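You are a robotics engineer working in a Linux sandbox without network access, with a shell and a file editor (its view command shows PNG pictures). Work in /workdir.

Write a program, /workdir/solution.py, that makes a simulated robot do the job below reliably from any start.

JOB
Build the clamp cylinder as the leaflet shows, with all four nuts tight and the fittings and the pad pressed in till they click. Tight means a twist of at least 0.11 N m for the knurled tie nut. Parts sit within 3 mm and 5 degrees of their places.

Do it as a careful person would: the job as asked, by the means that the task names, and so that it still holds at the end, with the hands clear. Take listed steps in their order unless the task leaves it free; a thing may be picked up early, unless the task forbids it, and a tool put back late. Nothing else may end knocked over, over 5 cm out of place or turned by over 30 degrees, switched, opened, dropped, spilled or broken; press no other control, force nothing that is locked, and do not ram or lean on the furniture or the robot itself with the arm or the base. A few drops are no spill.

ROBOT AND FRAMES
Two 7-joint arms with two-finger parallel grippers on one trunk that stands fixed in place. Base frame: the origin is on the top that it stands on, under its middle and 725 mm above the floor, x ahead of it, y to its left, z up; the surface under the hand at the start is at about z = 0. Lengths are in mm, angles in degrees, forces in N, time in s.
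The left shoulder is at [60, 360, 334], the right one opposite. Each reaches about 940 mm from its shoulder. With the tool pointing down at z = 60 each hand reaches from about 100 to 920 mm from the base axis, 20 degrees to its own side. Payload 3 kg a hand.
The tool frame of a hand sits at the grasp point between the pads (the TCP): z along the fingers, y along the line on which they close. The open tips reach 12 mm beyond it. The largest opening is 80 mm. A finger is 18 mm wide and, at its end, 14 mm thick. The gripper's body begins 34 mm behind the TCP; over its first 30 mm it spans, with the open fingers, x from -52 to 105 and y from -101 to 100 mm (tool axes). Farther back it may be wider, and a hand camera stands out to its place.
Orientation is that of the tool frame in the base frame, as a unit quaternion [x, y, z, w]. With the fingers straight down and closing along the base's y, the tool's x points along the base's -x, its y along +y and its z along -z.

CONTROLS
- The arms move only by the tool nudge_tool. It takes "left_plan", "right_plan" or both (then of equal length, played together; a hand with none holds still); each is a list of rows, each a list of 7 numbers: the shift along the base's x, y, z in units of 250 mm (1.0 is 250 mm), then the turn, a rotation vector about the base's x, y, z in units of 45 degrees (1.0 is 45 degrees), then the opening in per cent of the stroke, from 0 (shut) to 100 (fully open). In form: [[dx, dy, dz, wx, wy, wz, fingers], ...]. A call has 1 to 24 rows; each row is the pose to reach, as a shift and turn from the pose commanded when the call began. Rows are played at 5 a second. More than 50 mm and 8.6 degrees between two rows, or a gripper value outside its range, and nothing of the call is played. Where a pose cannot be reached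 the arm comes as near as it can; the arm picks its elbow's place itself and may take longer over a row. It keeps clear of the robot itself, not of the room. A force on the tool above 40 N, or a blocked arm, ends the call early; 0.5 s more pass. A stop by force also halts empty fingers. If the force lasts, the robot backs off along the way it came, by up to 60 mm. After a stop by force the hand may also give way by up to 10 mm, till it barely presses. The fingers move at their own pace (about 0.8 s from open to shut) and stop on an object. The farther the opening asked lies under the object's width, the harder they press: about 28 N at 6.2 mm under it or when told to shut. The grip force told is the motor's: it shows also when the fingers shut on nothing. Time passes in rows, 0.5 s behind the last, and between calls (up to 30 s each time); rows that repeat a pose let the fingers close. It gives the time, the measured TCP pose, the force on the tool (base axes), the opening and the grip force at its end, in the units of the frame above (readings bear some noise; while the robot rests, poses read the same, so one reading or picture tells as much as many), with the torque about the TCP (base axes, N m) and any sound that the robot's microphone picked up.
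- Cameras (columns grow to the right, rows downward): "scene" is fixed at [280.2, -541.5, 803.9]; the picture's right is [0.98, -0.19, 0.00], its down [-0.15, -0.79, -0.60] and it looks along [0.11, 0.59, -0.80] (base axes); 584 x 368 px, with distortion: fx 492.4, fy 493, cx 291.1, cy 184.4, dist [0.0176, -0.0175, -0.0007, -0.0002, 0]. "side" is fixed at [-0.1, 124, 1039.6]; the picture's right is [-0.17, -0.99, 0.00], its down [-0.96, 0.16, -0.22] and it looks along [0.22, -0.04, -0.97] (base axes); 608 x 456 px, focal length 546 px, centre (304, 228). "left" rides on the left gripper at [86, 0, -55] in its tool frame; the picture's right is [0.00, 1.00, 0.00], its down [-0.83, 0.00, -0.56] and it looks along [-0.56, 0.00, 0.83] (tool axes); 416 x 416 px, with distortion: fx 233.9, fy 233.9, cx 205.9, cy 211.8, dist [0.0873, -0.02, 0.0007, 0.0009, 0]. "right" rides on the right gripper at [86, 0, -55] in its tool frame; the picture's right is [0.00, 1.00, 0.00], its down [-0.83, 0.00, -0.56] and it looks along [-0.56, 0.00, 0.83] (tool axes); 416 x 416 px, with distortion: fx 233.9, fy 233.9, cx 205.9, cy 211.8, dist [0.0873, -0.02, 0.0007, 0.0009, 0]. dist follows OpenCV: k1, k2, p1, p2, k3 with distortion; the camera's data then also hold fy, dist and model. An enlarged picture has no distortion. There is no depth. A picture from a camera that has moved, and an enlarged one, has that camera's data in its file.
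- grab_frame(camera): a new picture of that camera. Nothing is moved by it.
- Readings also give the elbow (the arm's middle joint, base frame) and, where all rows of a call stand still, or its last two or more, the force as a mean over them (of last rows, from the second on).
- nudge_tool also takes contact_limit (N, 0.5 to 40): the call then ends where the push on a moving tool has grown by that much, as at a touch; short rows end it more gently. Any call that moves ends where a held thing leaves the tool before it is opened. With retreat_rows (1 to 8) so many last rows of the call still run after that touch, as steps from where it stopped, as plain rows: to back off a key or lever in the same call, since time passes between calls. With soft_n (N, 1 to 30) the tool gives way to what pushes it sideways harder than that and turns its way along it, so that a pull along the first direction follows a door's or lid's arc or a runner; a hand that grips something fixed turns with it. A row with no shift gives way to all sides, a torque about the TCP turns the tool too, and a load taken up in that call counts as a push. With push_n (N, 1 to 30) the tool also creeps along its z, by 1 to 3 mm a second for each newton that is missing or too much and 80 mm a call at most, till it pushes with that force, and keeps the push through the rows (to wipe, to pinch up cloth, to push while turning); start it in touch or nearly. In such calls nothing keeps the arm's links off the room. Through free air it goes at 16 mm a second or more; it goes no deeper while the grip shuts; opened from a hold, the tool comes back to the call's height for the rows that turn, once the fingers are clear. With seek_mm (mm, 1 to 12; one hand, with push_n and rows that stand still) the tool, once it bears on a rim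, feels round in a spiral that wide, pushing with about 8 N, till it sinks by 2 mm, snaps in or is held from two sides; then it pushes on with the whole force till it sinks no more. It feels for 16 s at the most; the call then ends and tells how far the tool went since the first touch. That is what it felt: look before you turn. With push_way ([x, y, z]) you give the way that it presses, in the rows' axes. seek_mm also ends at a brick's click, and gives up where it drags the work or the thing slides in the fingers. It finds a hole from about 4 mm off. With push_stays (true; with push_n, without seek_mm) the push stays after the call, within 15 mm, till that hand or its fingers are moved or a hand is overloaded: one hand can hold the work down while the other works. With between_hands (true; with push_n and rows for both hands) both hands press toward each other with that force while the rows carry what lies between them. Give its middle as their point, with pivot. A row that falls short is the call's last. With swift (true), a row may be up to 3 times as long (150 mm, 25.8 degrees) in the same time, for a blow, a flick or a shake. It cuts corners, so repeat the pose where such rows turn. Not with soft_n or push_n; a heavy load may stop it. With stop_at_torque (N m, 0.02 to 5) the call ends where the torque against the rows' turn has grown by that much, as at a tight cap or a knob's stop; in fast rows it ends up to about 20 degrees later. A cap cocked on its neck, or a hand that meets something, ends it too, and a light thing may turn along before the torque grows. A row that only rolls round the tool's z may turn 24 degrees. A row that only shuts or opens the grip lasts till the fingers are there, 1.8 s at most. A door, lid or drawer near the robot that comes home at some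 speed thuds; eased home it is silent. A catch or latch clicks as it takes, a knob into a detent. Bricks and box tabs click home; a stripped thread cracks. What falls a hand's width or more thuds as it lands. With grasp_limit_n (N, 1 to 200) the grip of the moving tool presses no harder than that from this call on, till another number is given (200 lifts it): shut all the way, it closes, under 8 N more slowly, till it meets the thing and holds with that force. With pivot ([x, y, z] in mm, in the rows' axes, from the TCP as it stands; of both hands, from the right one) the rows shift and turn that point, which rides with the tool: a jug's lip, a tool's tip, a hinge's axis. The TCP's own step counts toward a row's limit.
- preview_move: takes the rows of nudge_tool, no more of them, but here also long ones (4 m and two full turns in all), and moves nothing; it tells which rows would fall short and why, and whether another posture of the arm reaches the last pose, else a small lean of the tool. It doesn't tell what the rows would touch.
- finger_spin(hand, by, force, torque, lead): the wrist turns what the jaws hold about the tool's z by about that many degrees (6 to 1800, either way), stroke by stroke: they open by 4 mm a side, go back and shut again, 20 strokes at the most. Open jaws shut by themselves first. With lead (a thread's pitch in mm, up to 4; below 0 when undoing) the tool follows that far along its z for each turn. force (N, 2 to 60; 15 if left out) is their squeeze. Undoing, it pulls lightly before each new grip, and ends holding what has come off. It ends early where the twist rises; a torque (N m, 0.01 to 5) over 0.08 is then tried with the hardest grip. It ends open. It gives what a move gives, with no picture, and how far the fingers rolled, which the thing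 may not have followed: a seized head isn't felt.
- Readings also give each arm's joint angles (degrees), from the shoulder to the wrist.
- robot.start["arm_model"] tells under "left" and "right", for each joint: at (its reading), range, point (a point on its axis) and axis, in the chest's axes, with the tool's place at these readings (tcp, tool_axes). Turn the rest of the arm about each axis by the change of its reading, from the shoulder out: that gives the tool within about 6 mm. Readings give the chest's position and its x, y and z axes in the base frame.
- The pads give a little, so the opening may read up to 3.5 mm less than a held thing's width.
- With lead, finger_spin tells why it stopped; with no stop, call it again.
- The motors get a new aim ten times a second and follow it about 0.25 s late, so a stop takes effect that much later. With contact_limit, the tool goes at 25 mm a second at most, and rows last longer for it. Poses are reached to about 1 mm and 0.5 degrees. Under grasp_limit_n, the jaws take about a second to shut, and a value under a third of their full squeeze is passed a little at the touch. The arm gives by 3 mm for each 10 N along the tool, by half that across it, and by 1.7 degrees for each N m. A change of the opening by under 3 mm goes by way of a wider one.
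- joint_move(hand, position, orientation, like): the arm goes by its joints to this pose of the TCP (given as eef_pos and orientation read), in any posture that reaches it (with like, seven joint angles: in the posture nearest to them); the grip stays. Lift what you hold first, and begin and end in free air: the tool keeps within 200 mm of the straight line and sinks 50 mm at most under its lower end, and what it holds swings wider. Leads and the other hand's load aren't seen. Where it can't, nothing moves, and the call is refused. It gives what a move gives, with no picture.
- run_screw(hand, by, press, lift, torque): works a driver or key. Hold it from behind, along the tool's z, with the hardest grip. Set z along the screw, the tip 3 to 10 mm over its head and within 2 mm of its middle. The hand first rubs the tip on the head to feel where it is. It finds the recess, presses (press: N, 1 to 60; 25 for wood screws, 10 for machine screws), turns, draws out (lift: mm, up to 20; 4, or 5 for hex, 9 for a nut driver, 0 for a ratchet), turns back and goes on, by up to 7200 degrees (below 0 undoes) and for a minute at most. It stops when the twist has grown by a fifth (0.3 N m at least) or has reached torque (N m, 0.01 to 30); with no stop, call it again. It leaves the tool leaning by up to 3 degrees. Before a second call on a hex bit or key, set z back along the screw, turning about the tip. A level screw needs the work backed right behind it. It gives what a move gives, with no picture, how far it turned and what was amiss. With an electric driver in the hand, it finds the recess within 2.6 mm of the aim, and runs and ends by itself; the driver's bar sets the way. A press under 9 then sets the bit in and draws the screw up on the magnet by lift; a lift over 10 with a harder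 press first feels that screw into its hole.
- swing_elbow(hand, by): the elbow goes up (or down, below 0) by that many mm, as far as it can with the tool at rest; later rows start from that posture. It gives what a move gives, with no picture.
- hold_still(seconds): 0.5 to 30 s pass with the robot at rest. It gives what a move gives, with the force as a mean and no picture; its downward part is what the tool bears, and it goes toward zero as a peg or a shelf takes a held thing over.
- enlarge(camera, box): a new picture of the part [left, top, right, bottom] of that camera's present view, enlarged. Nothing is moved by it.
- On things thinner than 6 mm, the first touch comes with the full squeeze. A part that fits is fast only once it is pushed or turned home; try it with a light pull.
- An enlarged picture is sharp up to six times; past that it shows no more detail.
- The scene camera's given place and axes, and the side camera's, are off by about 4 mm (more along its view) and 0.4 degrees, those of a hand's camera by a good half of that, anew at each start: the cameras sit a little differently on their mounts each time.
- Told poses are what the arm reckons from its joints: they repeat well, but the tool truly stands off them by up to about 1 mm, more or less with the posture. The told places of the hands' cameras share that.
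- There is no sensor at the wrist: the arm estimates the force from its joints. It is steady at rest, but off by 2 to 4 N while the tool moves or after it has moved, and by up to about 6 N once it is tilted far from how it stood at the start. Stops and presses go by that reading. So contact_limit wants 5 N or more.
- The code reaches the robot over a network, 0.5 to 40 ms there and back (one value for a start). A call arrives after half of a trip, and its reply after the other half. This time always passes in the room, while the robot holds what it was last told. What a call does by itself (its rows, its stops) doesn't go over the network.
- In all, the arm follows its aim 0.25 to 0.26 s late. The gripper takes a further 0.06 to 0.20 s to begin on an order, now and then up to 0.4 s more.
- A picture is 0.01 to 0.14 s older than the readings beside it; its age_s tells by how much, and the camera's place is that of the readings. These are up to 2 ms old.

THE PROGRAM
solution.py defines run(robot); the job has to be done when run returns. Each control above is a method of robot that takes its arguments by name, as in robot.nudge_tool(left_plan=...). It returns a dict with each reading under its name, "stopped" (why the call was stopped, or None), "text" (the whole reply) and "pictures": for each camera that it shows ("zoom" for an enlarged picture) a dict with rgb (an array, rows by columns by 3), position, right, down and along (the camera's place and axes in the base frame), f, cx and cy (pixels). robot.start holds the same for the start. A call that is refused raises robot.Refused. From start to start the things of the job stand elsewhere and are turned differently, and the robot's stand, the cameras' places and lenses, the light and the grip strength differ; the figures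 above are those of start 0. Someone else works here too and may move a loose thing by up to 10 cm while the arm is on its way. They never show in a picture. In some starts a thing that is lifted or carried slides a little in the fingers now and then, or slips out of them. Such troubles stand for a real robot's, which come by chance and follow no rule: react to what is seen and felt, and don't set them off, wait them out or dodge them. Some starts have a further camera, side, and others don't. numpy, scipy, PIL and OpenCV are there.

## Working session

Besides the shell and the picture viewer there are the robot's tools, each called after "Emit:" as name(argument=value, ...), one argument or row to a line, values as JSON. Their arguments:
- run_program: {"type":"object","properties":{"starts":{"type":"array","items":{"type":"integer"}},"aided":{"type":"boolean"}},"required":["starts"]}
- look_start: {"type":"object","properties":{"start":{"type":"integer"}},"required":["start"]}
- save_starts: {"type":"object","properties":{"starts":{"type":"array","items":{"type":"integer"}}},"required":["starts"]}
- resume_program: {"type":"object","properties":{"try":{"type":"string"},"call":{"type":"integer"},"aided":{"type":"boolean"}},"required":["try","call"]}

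Start 0 reads:
t: 0.0
left_eef_pos: [477.8, 447.5, 291.7]
left_orientation: [0.0, 1.0, 0.0, 0.0]
left_contact_force: [0.0, 0.0, 0.0]
left_moment: [0.0, 0.0, 0.0]
left_width: 80.1
left_grip_force: 0.1
left_joint angles: [-12.6, -18.0, 0.8, 144.3, 0.3, 53.7, -12.0]
left_elbow: [40.9, 355.0, 660.0]
right_eef_pos: [553.7, -83.3, 306.7]
right_orientation: [0.0, 1.0, 0.0, 0.0]
right_contact_force: [0.0, 0.0, 0.0]
right_moment: [0.0, 0.0, 0.0]
right_width: 80.1
right_grip_force: 0.0
right_joint angles: [24.5, 4.5, 4.8, 116.8, -0.4, 58.7, 29.6]
right_elbow: [154.1, -309.0, 643.0]
chest position: [-0.0, 0.0, 334.1]
chest axes: [[1.0, 0.0004, 0.0], [-0.0004, 1.0, 0.0], [0.0, 0.0, 1.0]]
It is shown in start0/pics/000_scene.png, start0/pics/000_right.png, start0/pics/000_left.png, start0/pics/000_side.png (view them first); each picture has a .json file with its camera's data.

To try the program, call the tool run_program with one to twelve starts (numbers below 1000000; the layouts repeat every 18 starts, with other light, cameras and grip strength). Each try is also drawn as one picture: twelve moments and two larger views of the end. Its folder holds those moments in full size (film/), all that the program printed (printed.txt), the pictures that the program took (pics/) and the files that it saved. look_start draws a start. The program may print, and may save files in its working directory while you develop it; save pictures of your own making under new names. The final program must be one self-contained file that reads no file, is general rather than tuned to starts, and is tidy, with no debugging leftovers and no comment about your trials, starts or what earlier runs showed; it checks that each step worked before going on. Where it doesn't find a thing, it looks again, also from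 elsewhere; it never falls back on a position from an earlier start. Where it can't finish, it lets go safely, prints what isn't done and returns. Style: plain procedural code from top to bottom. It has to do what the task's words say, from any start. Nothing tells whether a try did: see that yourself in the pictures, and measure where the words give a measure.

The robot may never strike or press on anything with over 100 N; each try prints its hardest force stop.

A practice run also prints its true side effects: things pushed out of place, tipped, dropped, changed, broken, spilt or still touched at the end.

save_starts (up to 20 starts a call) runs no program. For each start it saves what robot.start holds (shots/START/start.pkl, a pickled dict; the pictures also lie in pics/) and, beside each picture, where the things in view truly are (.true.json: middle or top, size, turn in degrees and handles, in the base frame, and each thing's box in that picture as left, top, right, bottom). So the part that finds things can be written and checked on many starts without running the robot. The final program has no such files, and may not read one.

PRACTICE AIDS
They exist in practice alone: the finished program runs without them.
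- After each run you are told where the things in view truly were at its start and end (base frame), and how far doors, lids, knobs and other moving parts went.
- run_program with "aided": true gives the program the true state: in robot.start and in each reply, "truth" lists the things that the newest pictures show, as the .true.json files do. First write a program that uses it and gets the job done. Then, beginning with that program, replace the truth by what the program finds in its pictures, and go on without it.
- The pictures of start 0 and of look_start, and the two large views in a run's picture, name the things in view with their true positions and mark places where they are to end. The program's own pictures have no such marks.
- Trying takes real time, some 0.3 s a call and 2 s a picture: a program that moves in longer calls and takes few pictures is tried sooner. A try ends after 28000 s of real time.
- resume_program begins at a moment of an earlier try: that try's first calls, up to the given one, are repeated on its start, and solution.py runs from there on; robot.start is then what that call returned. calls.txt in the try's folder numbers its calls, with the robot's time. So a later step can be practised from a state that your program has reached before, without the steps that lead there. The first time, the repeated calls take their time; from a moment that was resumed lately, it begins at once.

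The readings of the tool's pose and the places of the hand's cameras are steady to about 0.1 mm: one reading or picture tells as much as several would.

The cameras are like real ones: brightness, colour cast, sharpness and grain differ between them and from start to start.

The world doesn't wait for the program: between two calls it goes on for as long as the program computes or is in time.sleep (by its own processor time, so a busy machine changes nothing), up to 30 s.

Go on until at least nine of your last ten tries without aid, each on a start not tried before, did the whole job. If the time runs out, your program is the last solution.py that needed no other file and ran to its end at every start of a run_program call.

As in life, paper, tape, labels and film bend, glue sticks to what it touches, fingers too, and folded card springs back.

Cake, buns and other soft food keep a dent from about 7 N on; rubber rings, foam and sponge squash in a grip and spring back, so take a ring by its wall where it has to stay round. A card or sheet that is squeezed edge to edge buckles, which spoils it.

```bash
cd /workdir; ls -laR . | head -60; cat start0/pics/*.json; nproc; free -g; python3 -V
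```

```text
.:
total 16
drwxr-xr-x  4 agent agent 4096 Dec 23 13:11 .
drwxr-xr-x 22 root  root  4096 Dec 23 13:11 ..
drwxr-xr-x  2 agent agent 4096 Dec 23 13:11 pics
drwxr-xr-x  3 agent agent 4096 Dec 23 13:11 start0

./pics:
total 8
drwxr-xr-x 2 agent agent 4096 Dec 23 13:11 .
drwxr-xr-x 4 agent agent 4096 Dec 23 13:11 ..

./start0:
total 12
drwxr-xr-x 3 agent agent 4096 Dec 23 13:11 .
drwxr-xr-x 4 agent agent 4096 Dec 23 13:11 ..
drwxr-xr-x 2 agent agent 4096 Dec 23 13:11 pics

./start0/pics:
total 1136
drwxr-xr-x 2 agent agent   4096 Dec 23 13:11 .
drwxr-xr-x 3 agent agent   4096 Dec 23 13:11 ..
-rw-r--r-- 1 agent agent    266 Jan  1  1970 000_left.json
-rw-r--r-- 1 agent agent 259449 Jan  1  1970 000_left.png
-rw-r--r-- 1 agent agent    269 Jan  1  1970 000_right.json
-rw-r--r-- 1 agent agent 212915 Jan  1  1970 000_right.png
-rw-r--r-- 1 agent agent    274 Jan  1  1970 000_scene.json
-rw-r--r-- 1 agent agent 297952 Jan  1  1970 000_scene.png
-rw-r--r-- 1 agent agent    196 Jan  1  1970 000_side.json
-rw-r--r-- 1 agent agent 361671 Jan  1  1970 000_side.png
{"position": [392.0, 447.7, 346.3], "right": [-0.0005, 1.0, 0.0008], "down": [0.828, -0.0001, 0.5607], "along": [0.5607, 0.001, -0.828], "f": 233.9, "cx": 205.9, "cy": 211.8, "fy": 233.9, "dist": [0.0873, -0.02, 0.0007, 0.0009, 0], "model": "radial", "age_s": 0.025}{"position": [468.1, -83.8, 360.9], "right": [-0.0003, 1.0, 0.0012], "down": [0.8278, -0.0004, 0.5611], "along": [0.5611, 0.0012, -0.8278], "f": 233.9, "cx": 205.9, "cy": 211.8, "fy": 233.9, "dist": [0.0873, -0.02, 0.0007, 0.0009, 0], "model": "radial", "age_s": 0.025}{"position": [280.2, -541.5, 803.9], "right": [0.9818, -0.1898, 0.0], "down": [-0.1517, -0.785, -0.6006], "along": [0.114, 0.5897, -0.7995], "f": 492.4, "cx": 291.1, "cy": 184.4, "fy": 493.0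, "dist": [0.0176, -0.0175, -0.0007, -0.0002, 0], "model": "radial", "age_s": 0.019}{"position": [-0.1, 124.0, 1039.6], "right": [-0.1691, -0.9856, 0.0], "down": [-0.9606, 0.1648, -0.2236], "along": [0.2204, -0.0378, -0.9747], "f": 546.4, "cx": 304.0, "cy": 228.0, "age_s": 0.053}2
               total        used        free      shared  buff/cache   available
Mem:               3           0           3           0           0           3
Swap:              0           0           0
Python 3.13.15
```

View /workdir/start0/pics/000_scene.png

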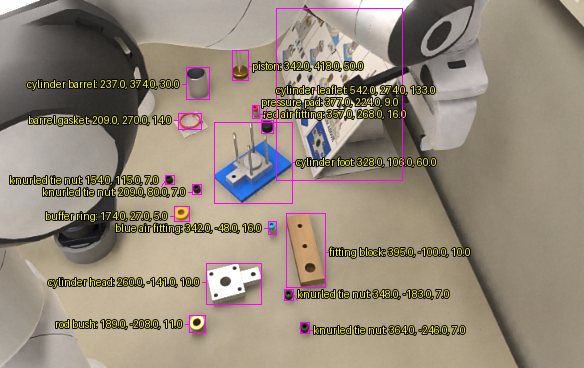

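View /workdir/start0/pics/000_right.png

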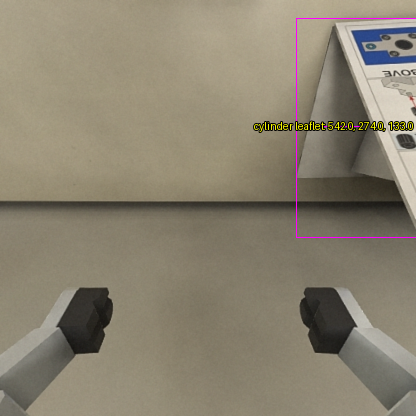

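View /workdir/start0/pics/000_left.png

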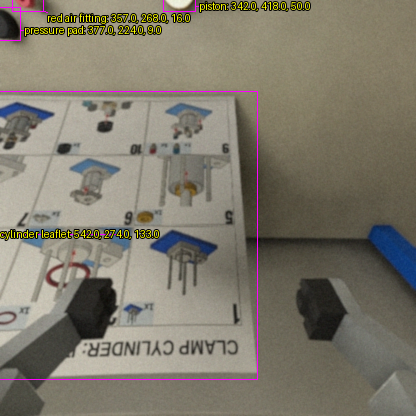

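View /workdir/start0/pics/000_side.png

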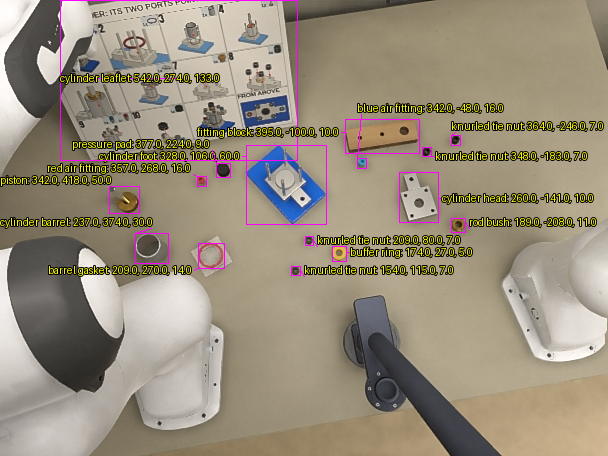

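Emit:
save_starts(
  starts=[0,1,2,3,4,5,6,7,8,9,10,11,12,13,14,15,16,17],
)

```text
shots/0: start.pkl, pics/000_scene.true.json, pics/000_right.true.json, pics/000_left.true.json, pics/000_side.true.json
shots/1: start.pkl, pics/000_scene.true.json, pics/000_right.true.json, pics/000_left.true.json, pics/000_side.true.json
shots/2: start.pkl, pics/000_scene.true.json, pics/000_right.true.json, pics/000_left.true.json, pics/000_side.true.json
shots/3: start.pkl, pics/000_scene.true.json, pics/000_right.true.json, pics/000_left.true.json, pics/000_side.true.json
shots/4: start.pkl, pics/000_scene.true.json, pics/000_right.true.json, pics/000_left.true.json, pics/000_side.true.json
shots/5: start.pkl, pics/000_scene.true.json, pics/000_right.true.json, pics/000_left.true.json, pics/000_side.true.json
shots/6: start.pkl, pics/000_scene.true.json, pics/000_right.true.json, pics/000_left.true.json, pics/000_side.true.json
shots/7: start.pkl, pics/000_scene.true.json, pics/000_right.true.json, pics/000_left.true.json, pics/000_side.true.json
shots/8: start.pkl, pics/000_scene.true.json, pics/000_right.true.json, pics/000_left.true.json, pics/000_side.true.json
shots/9: start.pkl, pics/000_scene.true.json, pics/000_right.true.json, pics/000_left.true.json, pics/000_side.true.json
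shots/10: start.pkl, pics/000_scene.true.json, pics/000_right.true.json, pics/000_left.true.json, pics/000_side.true.json
shots/11: start.pkl, pics/000_scene.true.json, pics/000_right.true.json, pics/000_left.true.json, pics/000_side.true.json
shots/12: start.pkl, pics/000_scene.true.json, pics/000_right.true.json, pics/000_left.true.json, pics/000_side.true.json
shots/13: start.pkl, pics/000_scene.true.json, pics/000_right.true.json, pics/000_left.true.json, pics/000_side.true.json
shots/14: start.pkl, pics/000_scene.true.json, pics/000_right.true.json, pics/000_left.true.json, pics/000_side.true.json
shots/15: start.pkl, pics/000_scene.true.json, pics/000_right.true.json, pics/000_left.true.json, pics/000_side.true.json
shots/16: start.pkl, pics/000_scene.true.json, pics/000_right.true.json, pics/000_left.true.json, pics/000_side.true.json
shots/17: start.pkl, pics/000_scene.true.json, pics/000_right.true.json, pics/000_left.true.json, pics/000_side.true.json
```

```bash
cd /workdir; ls shots shots/0 shots/0/*; cat shots/0/pics/*side*.true.json; python3 -c "
import pickle
d=pickle.load(open('shots/0/start.pkl','rb'))
for k,v in d.items():
    if k!='pictures': print(k,v)
for k,v in d['pictures'].items(): print(k,{a:b for a,b in v.items() if a!='rgb'})
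"; pip list 2>/dev/null
```

```text
shots/0/start.pkl

shots:
0
1
10
11
12
13
14
15
16
17
2
3
4
5
6
7
8
9

shots/0:
pics
start.pkl

shots/0/pics:
000_left.json
000_left.png
000_left.true.json
000_right.json
000_right.png
000_right.true.json
000_scene.json
000_scene.png
000_scene.true.json
000_side.json
000_side.png
000_side.true.json
{"time_s": 0.0, "things": [{"name": "cylinder foot", "centre": [328.0, 106.0, 60.0], "size": [140.0, 90.0, 119.0], "yaw": 33.0, "tilt": 0, "foot_top_z": [0.0, 119.0], "box": [246, 145, 326, 224]}, {"name": "barrel gasket", "centre": [209.0, 270.0, 14.0], "size": [49.0, 49.0, 4.0], "yaw": -68.0, "tilt": 0, "foot_top_z": [12.0, 16.0], "box": [198, 243, 224, 268]}, {"name": "cylinder barrel", "centre": [237.0, 374.0, 30.0], "size": [46.0, 46.0, 60.0], "yaw": 56.0, "tilt": 0, "foot_top_z": [0.0, 60.0], "box": [135, 233, 168, 263]}, {"name": "piston", "centre": [342.0, 418.0, 50.0], "size": [39.0, 38.0, 100.0], "yaw": -70.0, "tilt": 0, "foot_top_z": [0.0, 100.0], "box": [109, 186, 139, 213]}, {"name": "buffer ring", "centre": [174.0, 27.0, 5.0], "size": [28.0, 28.0, 10.0], "yaw": -60.0, "tilt": 0, "foot_top_z": [0.0, 10.0], "box": [332, 246, 346, 261]}, {"name": "cylinder head", "centre": [260.0, -141.0, 10.0], "size": [91.0, 58.0, 20.0], "yaw": 5.0, "tilt": 0, "foot_top_z": [0.0, 20.0], "box": [399, 172, 438, 222]}, {"name": "rod bush", "centre": [189.0, -208.0, 11.0], "size": [25.0, 24.0, 22.0], "yaw": 134.0, "tilt": 0, "foot_top_z": [0.0, 22.0], "box": [451, 218, 465, 232]}, {"name": "knurled tie nut", "centre": [348.0, -183.0, 7.0], "size": [15.0, 15.0, 14.0], "yaw": 98.0, "tilt": 0, "foot_top_z": [0.0, 14.0], "box": [422, 147, 431, 156]}, {"name": "knurled tie nut", "centre": [154.0, 115.0, 7.0], "size": [15.0, 15.0, 14.0], "yaw": -101.0, "tilt":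 0, "foot_top_z": [0.0, 14.0], "box": [291, 266, 300, 275]}, {"name": "knurled tie nut", "centre": [209.0, 80.0, 7.0], "size": [15.0, 15.0, 14.0], "yaw": -123.0, "tilt": 0, "foot_top_z": [0.0, 14.0], "box": [305, 236, 313, 245]}, {"name": "knurled tie nut", "centre": [364.0, -246.0, 7.0], "size": [15.0, 15.0, 14.0], "yaw": 89.0, "tilt": 0, "foot_top_z": [0.0, 14.0], "box": [451, 135, 460, 145]}, {"name": "red air fitting", "centre": [357.0, 268.0, 16.0], "size": [15.0, 15.0, 31.0], "yaw": -72.0, "tilt": 0, "foot_top_z": [0.0, 31.0], "box": [197, 176, 206, 186]}, {"name": "blue air fitting", "centre": [342.0, -48.0, 16.0], "size": [15.0, 15.0, 31.0], "yaw": -55.0, "tilt": 0, "foot_top_z": [0.0, 31.0], "box": [357, 158, 366, 168]}, {"name": "pressure pad", "centre": [377.0, 224.0, 9.0], "size": [26.0, 26.0, 18.0], "yaw": -92.0, "tilt": 0, "foot_top_z": [0.0, 18.0], "box": [216, 163, 230, 177]}, {"name": "cylinder leaflet", "centre": [542.0, 274.0, 133.0], "size": [420.0, 193.0, 265.0], "yaw": -89.0, "tilt": 0, "foot_top_z": [0.0, 265.0], "box": [60, 0, 297, 160]}, {"name": "fitting block", "centre": [395.0, -100.0, 10.0], "size": [140.0, 44.0, 20.0], "yaw": -90.0, "tilt": 0, "foot_top_z": [0.0, 20.0], "box": [345, 119, 419, 153]}]}stopped None
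text t: 0.0
left_eef_pos: [477.8, 447.5, 291.7]
left_orientation: [0.0, 1.0, 0.0, 0.0]
left_contact_force: [0.0, 0.0, 0.0]
left_moment: [0.0, 0.0, 0.0]
left_width: 80.1
left_grip_force: 0.1
left_joint angles: [-12.6, -18.0, 0.8, 144.3, 0.3, 53.7, -12.0]
left_elbow: [40.9, 355.0, 660.0]
right_eef_pos: [553.7, -83.3, 306.7]
right_orientation: [0.0, 1.0, 0.0, 0.0]
right_contact_force: [0.0, 0.0, 0.0]
right_moment: [0.0, 0.0, 0.0]
right_width: 80.1
right_grip_force: 0.0
right_joint angles: [24.5, 4.5, 4.8, 116.8, -0.4, 58.7, 29.6]
right_elbow: [154.1, -309.0, 643.0]
chest position: [-0.0, 0.0, 334.1]
chest axes: [[1.0, 0.0004, 0.0], [-0.0004, 1.0, 0.0], [0.0, 0.0, 1.0]]
t 0.0
left_eef_pos [477.8, 447.5, 291.7]
left_orientation [0.0, 1.0, 0.0, 0.0]
left_contact_force [0.0, 0.0, 0.0]
left_moment [0.0, 0.0, 0.0]
left_width 80.1
left_grip_force 0.1
left_joint angles [-12.6, -18.0, 0.8, 144.3, 0.3, 53.7, -12.0]
left_elbow [40.9, 355.0, 660.0]
right_eef_pos [553.7, -83.3, 306.7]
right_orientation [0.0, 1.0, 0.0, 0.0]
right_contact_force [0.0, 0.0, 0.0]
right_moment [0.0, 0.0, 0.0]
right_width 80.1
right_grip_force 0.0
right_joint angles [24.5, 4.5, 4.8, 116.8, -0.4, 58.7, 29.6]
right_elbow [154.1, -309.0, 643.0]
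chest position [-0.0, 0.0, 334.1]
chest axes [[1.0, 0.0004, 0.0], [-0.0004, 1.0, 0.0], [0.0, 0.0, 1.0]]
arm_model {'left': {'at': [-12.64, -17.99, 0.84, 144.34, 0.32, 53.66, -12.02], 'range': [[-164.0, 164.0], [-99.0, 99.0], [-164.0, 164.0], [6.0, 174.0], [-164.0, 164.0], [-33.0, 179.0], [-209.0, 119.0]], 'point': [[60.0, 360.0, 0.0], [60.0, 360.0, 0.0], [-35.2, 338.6, 300.6], [41.6, 354.6, 326.1], [392.0, 428.8, 164.9], [392.0, 428.8, 164.9], [478.0, 447.2, 57.8]], 'axis': [[0.0, 0.0, -1.0], [-0.2189, 0.9758, 0.0], [0.3013, 0.0676, -0.9511], [-0.2052, 0.9787, 0.0045], [-0.7876, -0.1679, 0.5928], [-0.2085, 0.978, 0.0], [0.0004, 0.0001, 1.0]], 'slides': [False, False, False, False, False, False, False], 'tcp': [478.0, 447.2, -42.2], 'tool_axes': [[-1.0, -0.0002, 0.0004], [-0.0002, 1.0, -0.0001], [-0.0004, -0.0001, -1.0]]}, 'right': {'at': [24.5, 4.46, 4.85, 116.84, -0.43, 58.72, 29.56], 'range': [[-164.0, 164.0], [-99.0, 99.0], [-164.0, 164.0], [6.0, 174.0], [-164.0, 164.0], [-33.0, 179.0], [-209.0, 119.0]], 'point': [[60.0, -360.0, 0.0], [60.0, -360.0, 0.0], [82.4, -349.8, 315.1], [154.1, -309.5, 308.7], [477.1, -127.0, 179.8], [477.1, -127.0, 179.8], [553.6, -83.6, 72.8]], 'axis': [[0.0, 0.0, 1.0], [-0.4147, 0.91, 0.0], [0.0708, 0.0323, 0.997], [-0.4899, 0.8718, 0.0066], [0.7433, 0.4216, -0.5193], [-0.4933, 0.8699, 0.0002], [-0.0002, 0.0001, -1.0]], 'slides': [False, False, False, False, False, False, False], 'tcp': [553.6, -83.5, -27.2], 'tool_axes': [[-1.0, 0.0, 0.0002], [0.0, 1.0, 0.0001], [-0.0002, 0.0001, -1.0]]}}
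scene {'position': array([ 280.2, -541.5,  803.9]), 'right': array([ 0.9818, -0.1898,  0.    ]), 'down': array([-0.1517, -0.785 , -0.6006]), 'along': array([ 0.114 ,  0.5897, -0.7995]), 'f': 492.4, 'cx': 291.1, 'cy': 184.4, 'fy': 493.0, 'dist': array([ 0.0176, -0.0175, -0.0007, -0.0002,  0.    ]), 'model': 'radial', 'age_s': 0.019}
right {'position': array([468.1, -83.8, 360.9]), 'right': array([-3.0e-04,  1.0e+00,  1.2e-03]), 'down': array([ 8.278e-01, -4.000e-04,  5.611e-01]), 'along': array([ 0.5611,  0.0012, -0.8278]), 'f': 233.9, 'cx': 205.9, 'cy': 211.8, 'fy': 233.9, 'dist': array([ 0.0873, -0.02  ,  0.0007,  0.0009,  0.    ]), 'model': 'radial', 'age_s': 0.025}
left {'position': array([392. , 447.7, 346.3]), 'right': array([-5.e-04,  1.e+00,  8.e-04]), 'down': array([ 8.280e-01, -1.000e-04,  5.607e-01]), 'along': array([ 0.5607,  0.001 , -0.828 ]), 'f': 233.9, 'cx': 205.9, 'cy': 211.8, 'fy': 233.9, 'dist': array([ 0.0873, -0.02  ,  0.0007,  0.0009,  0.    ]), 'model': 'radial', 'age_s': 0.025}
side {'position': array([-1.0000e-01,  1.2400e+02,  1.0396e+03]), 'right': array([-0.1691, -0.9856,  0.    ]), 'down': array([-0.9606,  0.1648, -0.2236]), 'along': array([ 0.2204, -0.0378, -0.9747]), 'f': 546.4, 'cx': 304.0, 'cy': 228.0, 'age_s': 0.053}
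```

```bash
cd /workdir; cat > solution.py <<'E'
import numpy as np
from PIL import Image
def run(robot):
    print(robot.start.keys())
    print(robot.start.get('truth'))
    r=robot.nudge_tool(left_plan=[[-0.02*i,0.1*i,0.05*i,0,0,0,100] for i in range(1,11)],right_plan=[[0,-0.15*i,0,0,0,0,100] for i in range(1,11)])
    print(r['text']); print(r.keys()); print(r['pictures'].keys())
    for box in ([50,0,310,170],[60,10,180,90],[170,0,300,80],[60,70,190,165],[180,60,305,150],[240,135,335,230],[340,105,465,235],[100,170,240,280]):
        r=robot.enlarge(camera='side',box=box)
        print(r['text'], r.keys(), {k:v for k,v in r['pictures']['zoom'].items() if k!='rgb'}, r['pictures']['zoom']['rgb'].shape)
    for box in ([210,115,295,205],[170,45,280,140],[180,250,320,340],[160,170,290,240]):
        r=robot.enlarge(camera='scene',box=box)
E
python3 - <<'E'
import pickle
from PIL import Image
import numpy as np
for cam in ('scene','side'):
    ims=[pickle.load(open(f'/workdir/shots/{i}/start.pkl','rb'))['pictures'][cam]['rgb'] for i in range(18)]
    print([i.shape for i in ims])
    H=max(i.shape[0] for i in ims);W=max(i.shape[1] for i in ims)
    for p in range(2):
        o=np.zeros((H*3,W*3,3),np.uint8)
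        for k in range(9):
            im=ims[p*9+k]; o[(k//3)*H:(k//3)*H+im.shape[0],(k%3)*W:(k%3)*W+im.shape[1]]=im
        Image.fromarray(o).save(f'/workdir/pics/m_{cam}{p}.png')
E
```

```text
[(368, 584, 3), (368, 584, 3), (368, 584, 3), (368, 584, 3), (368, 584, 3), (368, 584, 3), (368, 584, 3), (368, 584, 3), (368, 584, 3), (368, 584, 3), (368, 584, 3), (368, 584, 3), (368, 584, 3), (368, 584, 3), (368, 584, 3), (368, 584, 3), (368, 584, 3), (368, 584, 3)]
[(456, 608, 3), (456, 608, 3), (456, 608, 3), (456, 608, 3), (456, 608, 3), (456, 608, 3), (456, 608, 3), (456, 608, 3), (456, 608, 3), (456, 608, 3), (456, 608, 3), (456, 608, 3), (456, 608, 3), (456, 608, 3), (456, 608, 3), (456, 608, 3), (456, 608, 3), (456, 608, 3)]
```

Emit:
run_program(
  starts=[0],
  aided=true,
)

```text
start 0: the program ran to its end; ended at 3 s after 13 calls; force stops 0; side effects: none; picture: runs/002_start0/film.png
truly, at the start (base frame, mm): cylinder foot middle [328.0, 106.0, 60.0], turned 33.0 degrees; barrel gasket middle [209.0, 270.0, 14.0], turned -68.0 degrees; cylinder barrel middle [237.0, 374.0, 30.0], turned 56.0 degrees; piston middle [342.0, 418.0, 50.0], turned -70.0 degrees; buffer ring middle [174.0, 27.0, 5.0], turned -60.0 degrees; cylinder head middle [260.0, -141.0, 10.0], turned 5.0 degrees; rod bush middle [189.0, -208.0, 11.0], turned 134.0 degrees; knurled tie nut middle [348.0, -183.0, 7.0], turned 98.0 degrees; knurled tie nut middle [154.0, 115.0, 7.0], turned -101.0 degrees; knurled tie nut middle [209.0, 80.0, 7.0], turned -123.0 degrees; knurled tie nut middle [364.0, -246.0, 7.0], turned 89.0 degrees; red air fitting middle [357.0, 268.0, 16.0], turned -72.0 degrees; blue air fitting middle [342.0, -48.0, 16.0], turned -55.0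 degrees; pressure pad middle [377.0, 224.0, 9.0], turned -92.0 degrees; cylinder leaflet middle [542.0, 274.0, 133.0], turned -89.0 degrees; fitting block middle [395.0, -100.0, 10.0], turned -90.0 degrees
truly, at the end (base frame, mm): cylinder foot middle [328.0, 106.0, 60.0], turned 33.0 degrees; barrel gasket middle [209.0, 270.0, 14.0], turned -68.0 degrees; cylinder barrel middle [237.0, 374.0, 30.0], turned 56.0 degrees; piston middle [342.0, 418.0, 50.0], turned -70.0 degrees; buffer ring middle [174.0, 27.0, 5.0], turned -60.0 degrees; cylinder head middle [260.0, -141.0, 10.0], turned 5.0 degrees; rod bush middle [189.0, -208.0, 11.0], turned 134.0 degrees; knurled tie nut middle [348.0, -183.0, 7.0], turned 98.0 degrees; knurled tie nut middle [154.0, 115.0, 7.0], turned -101.0 degrees; knurled tie nut middle [209.0, 80.0, 7.0], turned -123.0 degrees; knurled tie nut middle [364.0, -246.0, 7.0], turned 89.0 degrees; red air fitting middle [357.0, 268.0, 16.0], turned -72.0 degrees; blue air fitting middle [342.0, -48.0, 16.0], turned -55.0 degrees; pressure pad middle [377.0, 224.0, 9.0], turned -92.0 degrees
, 'age_s': 0.032} (456, 608, 3)
4.68 times; it has an f, cx and cy of its own dict_keys(['stopped', 'text', '4.68 times; it has an f, cx and cy of its own', 'truth', 'pictures']) {'position': array([-1.0000e-01,  1.2400e+02,  1.0396e+03]), 'right': array([-0.1691, -0.9856,  0.    ]), 'down': array([-0.9606,  0.1648, -0.2236]), 'along': array([ 0.2204, -0.0378, -0.9747]), 'f': 2555.5, 'cx': 626.7, 'cy': 1066.3, 'age_s': 0.042} (456, 608, 3)
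4.68 times; it has an f, cx and cy of its own dict_keys(['stopped', 'text', '4.68 times; it has an f, cx and cy of its own', 'truth', 'pictures']) {'position': array([-1.0000e-01,  1.2400e+02,  1.0396e+03]), 'right': array([-0.1691, -0.9856,  0.    ]), 'down': array([-0.9606,  0.1648, -0.2236]), 'along': array([ 0.2204, -0.0378, -0.9747]), 'f': 2555.5, 'cx': 1141.2, 'cy': 744.8, 'age_s': 0.038} (456, 608, 3)
4.86 times; it has an f, cx and cy of its own dict_keys(['stopped', 'text', '4.86 times; it has an f, cx and cy of its own', 'truth', 'pictures']) {'position': array([-1.0000e-01,  1.2400e+02,  1.0396e+03]), 'right': array([-0.1691, -0.9856,  0.    ]), 'down': array([-0.9606,  0.1648, -0.2236]), 'along': array([ 0.2204, -0.0378, -0.9747]), 'f': 2657.7, 'cx': 603.1, 'cy': 826.3, 'age_s': 0.025} (456, 608, 3)
4.80 times; it has an f, cx and cy of its own dict_keys(['stopped', 'text', '4.80 times; it has an f, cx and cy of its own', 'truth', 'pictures']) {'position': array([-1.0000e-01,  1.2400e+02,  1.0396e+03]), 'right': array([-0.1691, -0.9856,  0.    ]), 'down': array([-0.9606,  0.1648, -0.2236]), 'along': array([ 0.2204, -0.0378, -0.9747]), 'f': 2622.7, 'cx': 383.2, 'cy': 446.4, 'age_s': 0.055} (456, 608, 3)
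3.51 times; it has an f, cx and cy of its own dict_keys(['stopped', 'text', '3.51 times; it has an f, cx and cy of its own', 'truth', 'pictures']) {'position': array([-1.0000e-01,  1.2400e+02,  1.0396e+03]), 'right': array([-0.1691, -0.9856,  0.    ]), 'down': array([-0.9606,  0.1648, -0.2236]), 'along': array([ 0.2204, -0.0378, -0.9747]), 'f': 1916.6, 'cx': -41.5, 'cy': 431.4, 'age_s': 0.041} (456, 608, 3)
4.15 times; it has an f, cx and cy of its own dict_keys(['stopped', 'text', '4.15 times; it has an f, cx and cy of its own', 'truth', 'pictures']) {'position': array([-1.0000e-01,  1.2400e+02,  1.0396e+03]), 'right': array([-0.1691, -0.9856,  0.    ]), 'down': array([-0.9606,  0.1648, -0.2236]), 'along': array([ 0.2204, -0.0378, -0.9747]), 'f': 2265.1, 'cx': 859.5, 'cy': 240.4, 'age_s': 0.028} (456, 608, 3)
```

```bash
cd /workdir; ls runs/*; ls runs/002_start0/pics; head -c 5000 runs/002_start0/printed.txt; cat runs/002_start0/calls.txt
```

```text
calls.txt
film
film.png
pics
printed.txt
solution.py
000_left.json
000_left.png
000_right.json
000_right.png
000_scene.json
000_scene.png
000_side.json
000_side.png
002_zoom.json
002_zoom.png
003_zoom.json
003_zoom.png
004_zoom.json
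004_zoom.png
005_zoom.json
005_zoom.png
006_zoom.json
006_zoom.png
007_zoom.json
007_zoom.png
008_zoom.json
008_zoom.png
009_zoom.json
009_zoom.png
010_zoom.json
010_zoom.png
011_zoom.json
011_zoom.png
012_zoom.json
012_zoom.png
013_zoom.json
013_zoom.png
dict_keys(['stopped', 'text', 't', 'left_eef_pos', 'left_orientation', 'left_contact_force', 'left_moment', 'left_width', 'left_grip_force', 'left_joint angles', 'left_elbow', 'right_eef_pos', 'right_orientation', 'right_contact_force', 'right_moment', 'right_width', 'right_grip_force', 'right_joint angles', 'right_elbow', 'chest position', 'chest axes', 'truth', 'pictures', 'arm_model'])
[{'name': 'cylinder foot', 'centre': [328.0, 106.0, 60.0], 'size': [140.0, 90.0, 119.0], 'yaw': 33.0, 'tilt': 0, 'foot_top_z': [0.0, 119.0]}, {'name': 'barrel gasket', 'centre': [209.0, 270.0, 14.0], 'size': [49.0, 49.0, 4.0], 'yaw': -68.0, 'tilt': 0, 'foot_top_z': [12.0, 16.0]}, {'name': 'cylinder barrel', 'centre': [237.0, 374.0, 30.0], 'size': [46.0, 46.0, 60.0], 'yaw': 56.0, 'tilt': 0, 'foot_top_z': [0.0, 60.0]}, {'name': 'piston', 'centre': [342.0, 418.0, 50.0], 'size': [39.0, 38.0, 100.0], 'yaw': -70.0, 'tilt': 0, 'foot_top_z': [0.0, 100.0]}, {'name': 'buffer ring', 'centre': [174.0, 27.0, 5.0], 'size': [28.0, 28.0, 10.0], 'yaw': -60.0, 'tilt': 0, 'foot_top_z': [0.0, 10.0]}, {'name': 'cylinder head', 'centre': [260.0, -141.0, 10.0], 'size': [91.0, 58.0, 20.0], 'yaw': 5.0, 'tilt': 0, 'foot_top_z': [0.0, 20.0]}, {'name': 'rod bush', 'centre': [189.0, -208.0, 11.0], 'size': [25.0, 24.0, 22.0], 'yaw': 134.0, 'tilt': 0, 'foot_top_z': [0.0, 22.0]}, {'name': 'knurled tie nut', 'centre': [348.0, -183.0, 7.0], 'size': [15.0, 15.0, 14.0], 'yaw': 98.0, 'tilt': 0, 'foot_top_z': [0.0, 14.0]}, {'name': 'knurled tie nut', 'centre': [154.0, 115.0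, 7.0], 'size': [15.0, 15.0, 14.0], 'yaw': -101.0, 'tilt': 0, 'foot_top_z': [0.0, 14.0]}, {'name': 'knurled tie nut', 'centre': [209.0, 80.0, 7.0], 'size': [15.0, 15.0, 14.0], 'yaw': -123.0, 'tilt': 0, 'foot_top_z': [0.0, 14.0]}, {'name': 'knurled tie nut', 'centre': [364.0, -246.0, 7.0], 'size': [15.0, 15.0, 14.0], 'yaw': 89.0, 'tilt': 0, 'foot_top_z': [0.0, 14.0]}, {'name': 'red air fitting', 'centre': [357.0, 268.0, 16.0], 'size': [15.0, 15.0, 31.0], 'yaw': -72.0, 'tilt': 0, 'foot_top_z': [0.0, 31.0]}, {'name': 'blue air fitting', 'centre': [342.0, -48.0, 16.0], 'size': [15.0, 15.0, 31.0], 'yaw': -55.0, 'tilt': 0, 'foot_top_z': [0.0, 31.0]}, {'name': 'pressure pad', 'centre': [377.0, 224.0, 9.0], 'size': [26.0, 26.0, 18.0], 'yaw': -92.0, 'tilt': 0, 'foot_top_z': [0.0, 18.0]}, {'name': 'cylinder leaflet', 'centre': [542.0, 274.0, 133.0], 'size': [420.0, 193.0, 265.0], 'yaw': -89.0, 'tilt': 0, 'foot_top_z': [0.0, 265.0]}, {'name': 'fitting block', 'centre': [395.0, -100.0, 10.0], 'size': [140.0, 44.0, 20.0], 'yaw': -90.0, 'tilt': 0, 'foot_top_z': [0.0, 20.0]}]
t: 2.7
left_eef_pos: [428.2, 697.6, 416.8]
left_orientation: [0.0, 1.0, -0.001, 0.0]
left_contact_force: [-1.9, -2.2, 0.5]
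left_moment: [0.26, -0.22, -0.08]
left_width: 80.1
left_grip_force: 0.1
left_joint angles: [-23.2, -11.6, -17.8, 118.4, -3.7, 72.8, -39.6]
left_elbow: [62.1, 388.2, 659.0]
right_eef_pos: [553.7, -459.3, 307.0]
right_orientation: [0.0, 1.0, 0.001, 0.0]
right_contact_force: [0.6, -0.2, -1.2]
right_moment: [-0.02, -0.01, 0.0]
right_width: 80.1
right_grip_force: 0.0
right_joint angles: [4.5, -6.1, -15.6, 129.3, -1.9, 56.6, -10.0]
right_elbow: [106.9, -379.0, 657.1]
left joints allow a turn about the tool's z of: [170.0, -160.0]
right joints allow a turn about the tool's z of: [130.0, -200.0]
chest position: [-0.0, 0.0, 334.1]
chest axes: [[1.0, -0.0001, 0.0], [0.0001, 1.0, 0.0], [0.0, 0.0, 1.0]]
dict_keys(['stopped', 'text', 't', 'left_eef_pos', 'left_orientation', 'left_contact_force', 'left_moment', 'left_width', 'left_grip_force', 'left_joint angles', 'left_elbow', 'right_eef_pos', 'right_orientation', 'right_contact_force', 'right_moment', 'right_width', 'right_grip_force', 'right_joint angles', 'right_elbow', "left joints allow a turn about the tool's z of", "right joints allow a turn about the tool's z of", 'chest position', 'chest axes', 'truth', 'pictures'])
dict_keys([])
2.34 times; it has an f, cx and cy of its own dict_keys(['stopped', 'text', '2.34 times; it has an f, cx and cy of its own', 'truth', 'pictures']) {'position': array([-1.0000e-01,  1.2400e+02,  1.0396e+03]), 'right': array([-0.1691, -0.9856,  0.    ]), 'down': array([-0.9606,  0.1648, -0.2236]), 'along': array([ 0.2204, -0.0378, -0.9747]), 'f': 1277.7, 'cx': 594.0, 'cy': 533.2, 'age_s': 0.045} (456, 608, 3)
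5.07 times; it has an f, cx and cy of its own dict_keys(['stopped', 'text', '5.07 times; it has an f, cx and cy of its own', 'truth', 'pictures']) {'position': array([-1.0000e-01,  1.2400e+02,  1.0396e+03]), 'right': array([-0.1691, -0.9856,  0.    ]), 'down': array([-0.9606,  0.1648, -0.2236]), 'along': array([ 0.2204, -0.0378, -0.9747]), 'f': 2768.4, 'cx': 1236.3, 'cy': 1129.9, 'age_s': 0.032} (456, 608, 3)
4.68 times; it has an f, cx and cy of its own dict_keys(['stopped', 'text', '4.68 times; it has an f, cx and cy of its own', 'truth', 'pictures']) {'position': array([-1.0000e-01,  1.2400e+02,  1.0396e+03]), 'right': array([-0.1691, -1 2.7 s nudge_tool
2 2.7 s enlarge
3 2.7 s enlarge
4 2.7 s enlarge
5 2.8 s enlarge
6 2.8 s enlarge
7 2.8 s enlarge
8 2.8 s enlarge
9 2.9 s enlarge
10 2.9 s enlarge
11 2.9 s enlarge
12 2.9 s enlarge
13 2.9 s enlarge
```

View /workdir/pics/m_side0.png

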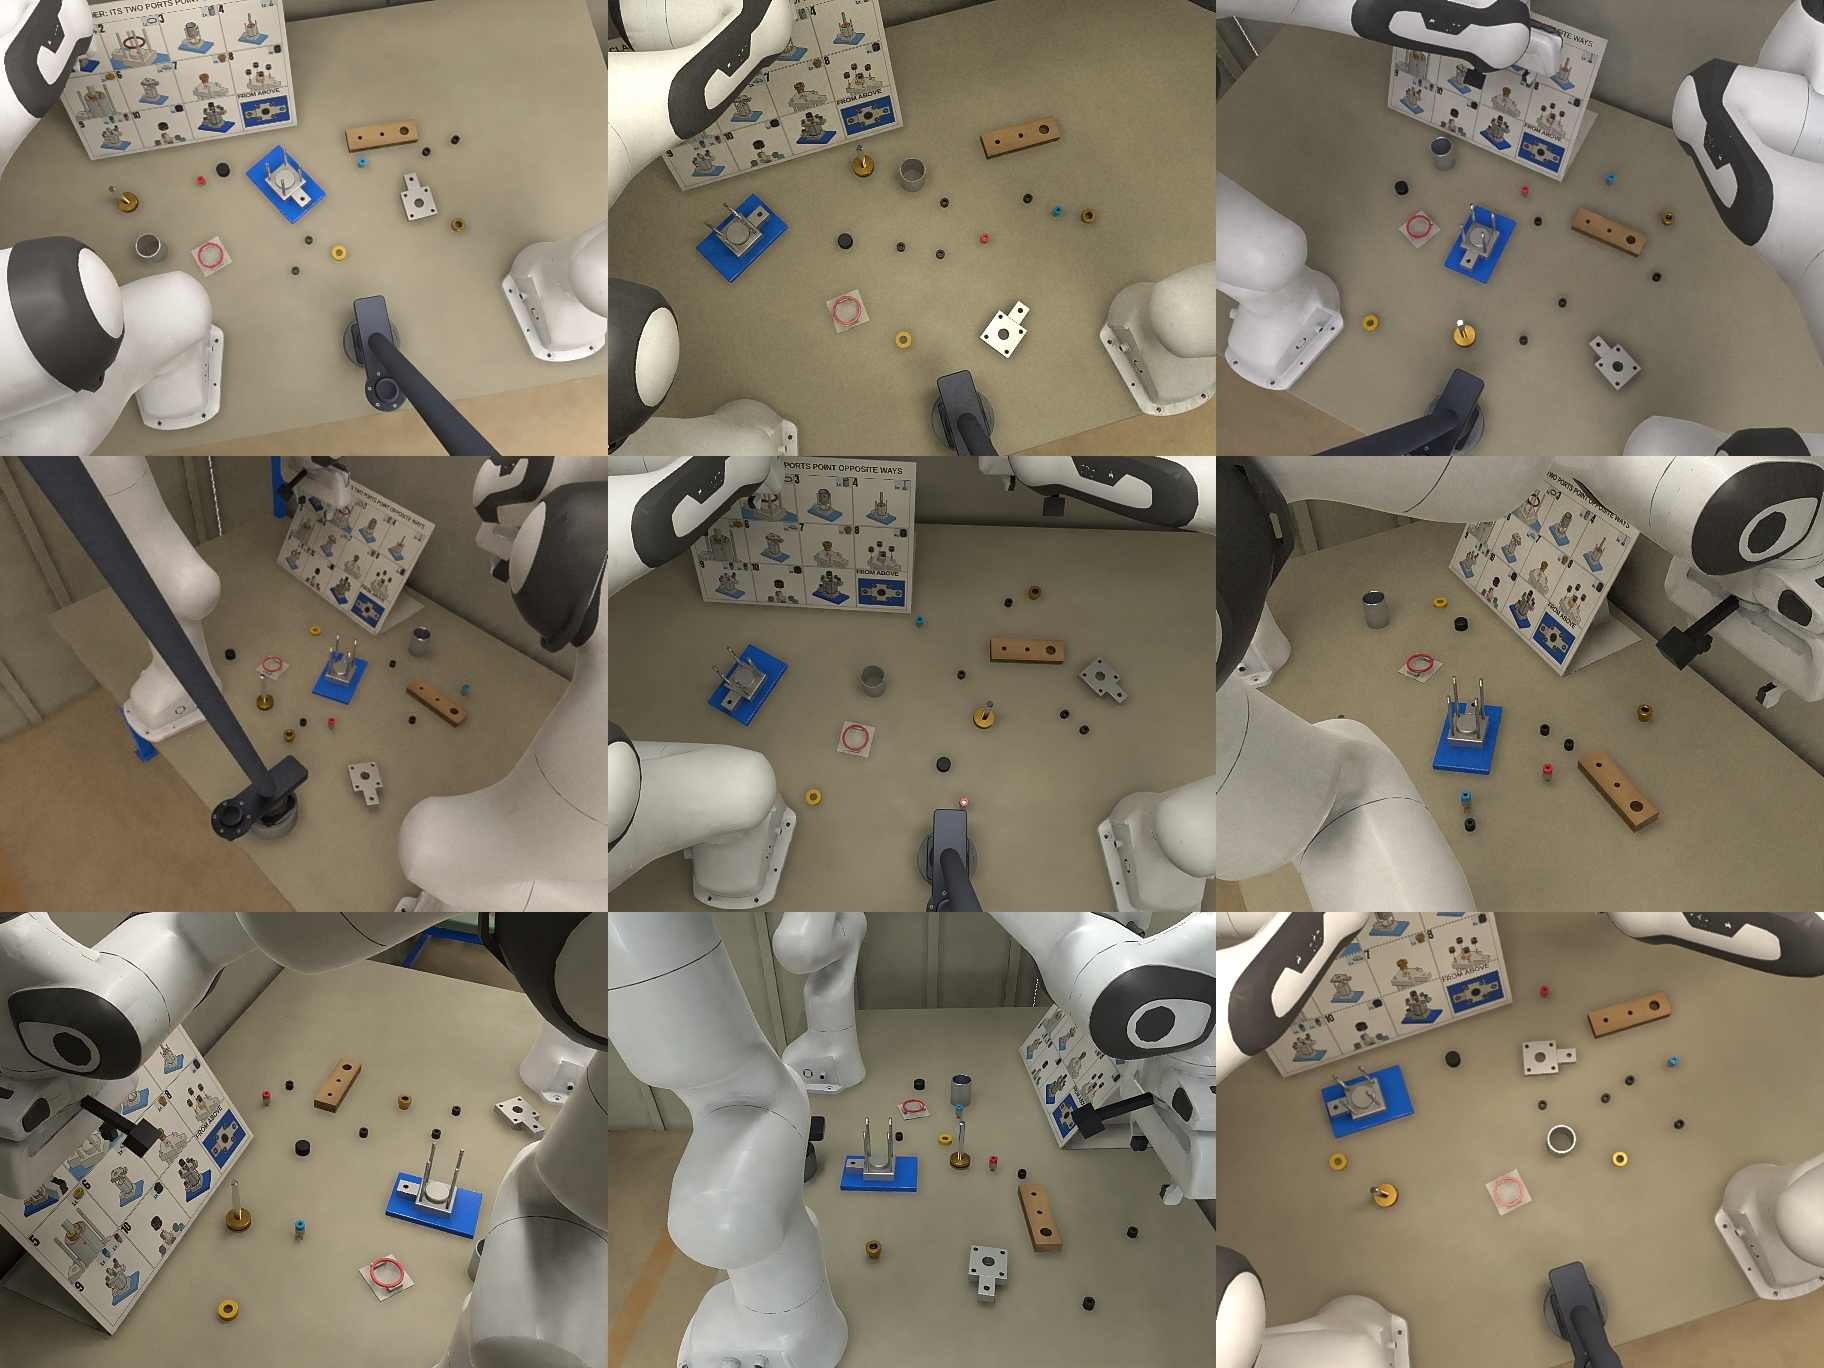

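View /workdir/pics/m_scene0.png

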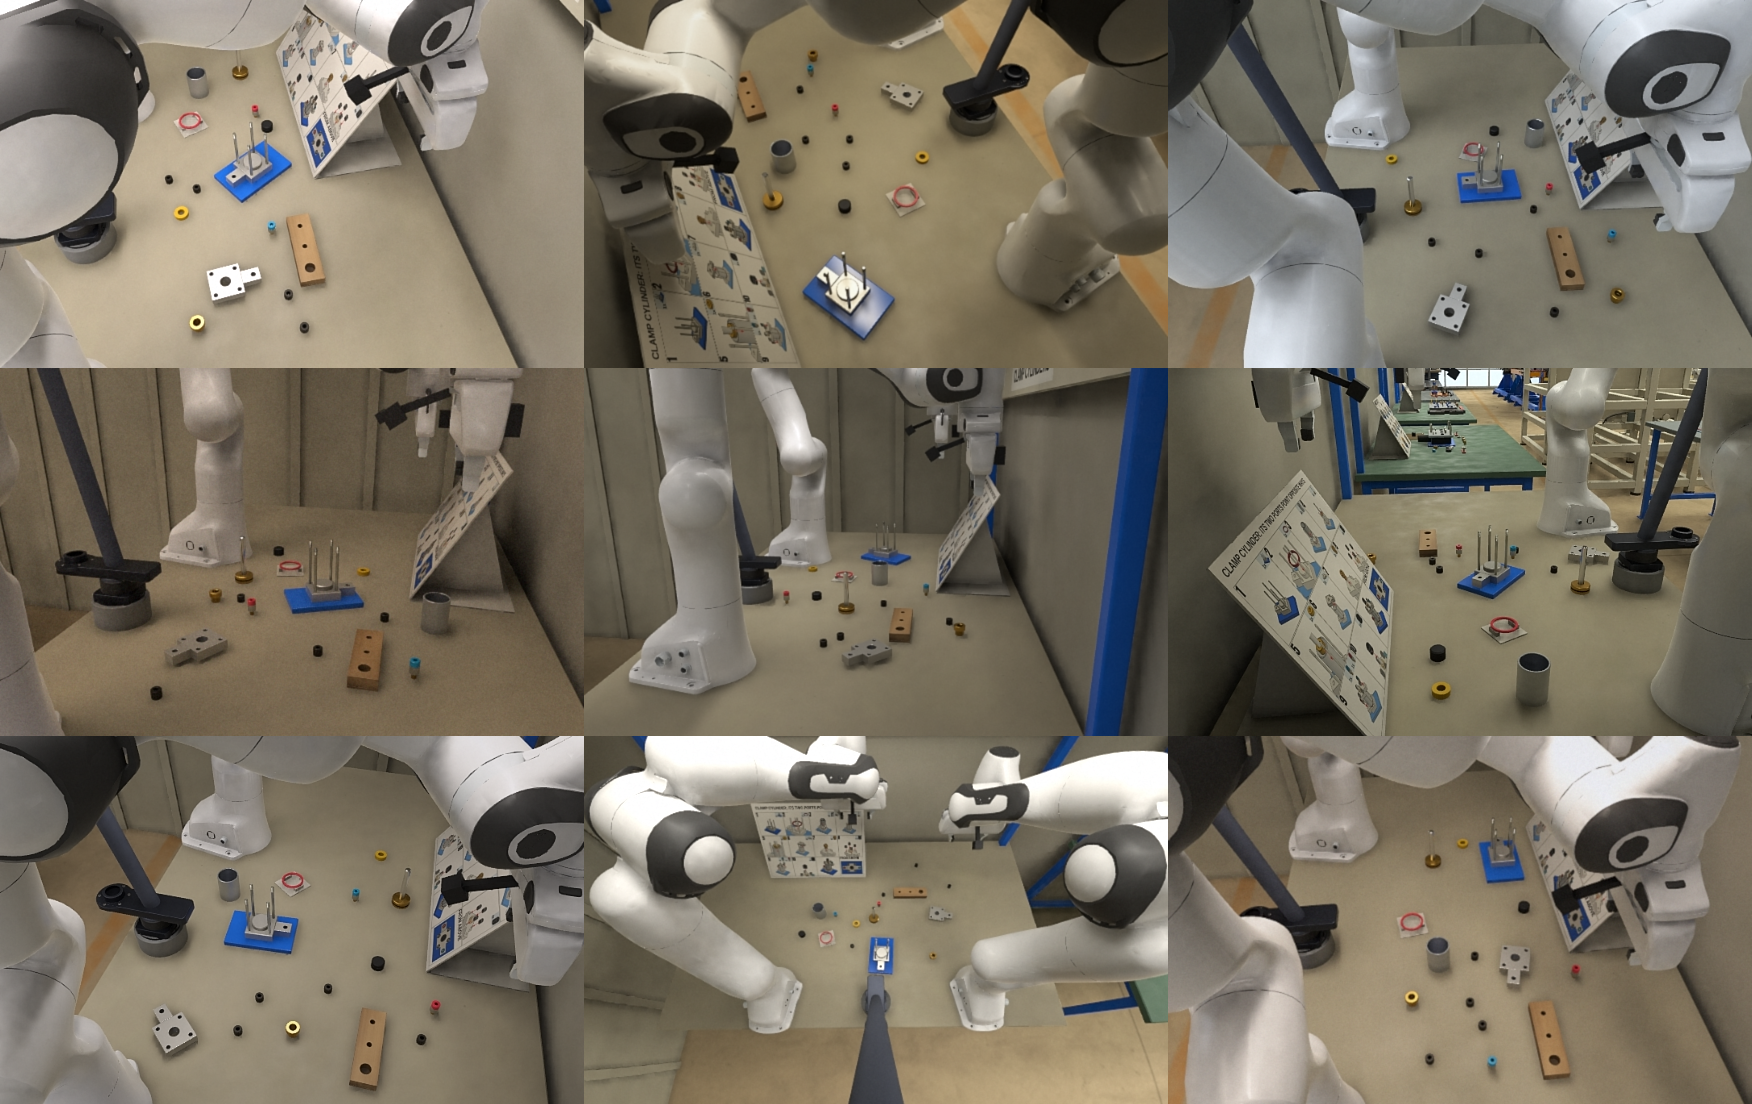

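```bash
cd /workdir; cat > mont.py <<'E'
import sys
from PIL import Image
def mont(out,files,cols,scale=1.0):
    ims=[Image.open(f).convert('RGB') for f in files]
    ims=[i.resize((int(i.width*scale),int(i.height*scale)),Image.LANCZOS) if scale!=1 else i for i in ims]
    W=max(i.width for i in ims);H=max(i.height for i in ims)
    o=Image.new('RGB',(W*cols,H*((len(ims)+cols-1)//cols)))
    for k,i in enumerate(ims): o.paste(i,((k%cols)*W,(k//cols)*H))
    o.save(out)
if __name__=='__main__':
    mont(sys.argv[1],sys.argv[4:],int(sys.argv[2]),float(sys.argv[3]))
E
python3 mont.py pics/a.png 2 1.4 runs/002_start0/pics/00[3-6]_zoom.png; python3 mont.py pics/b.png 3 1 runs/002_start0/pics/00[2789]_zoom.png runs/002_start0/pics/01*_zoom.png
```

```text
(no output)
```

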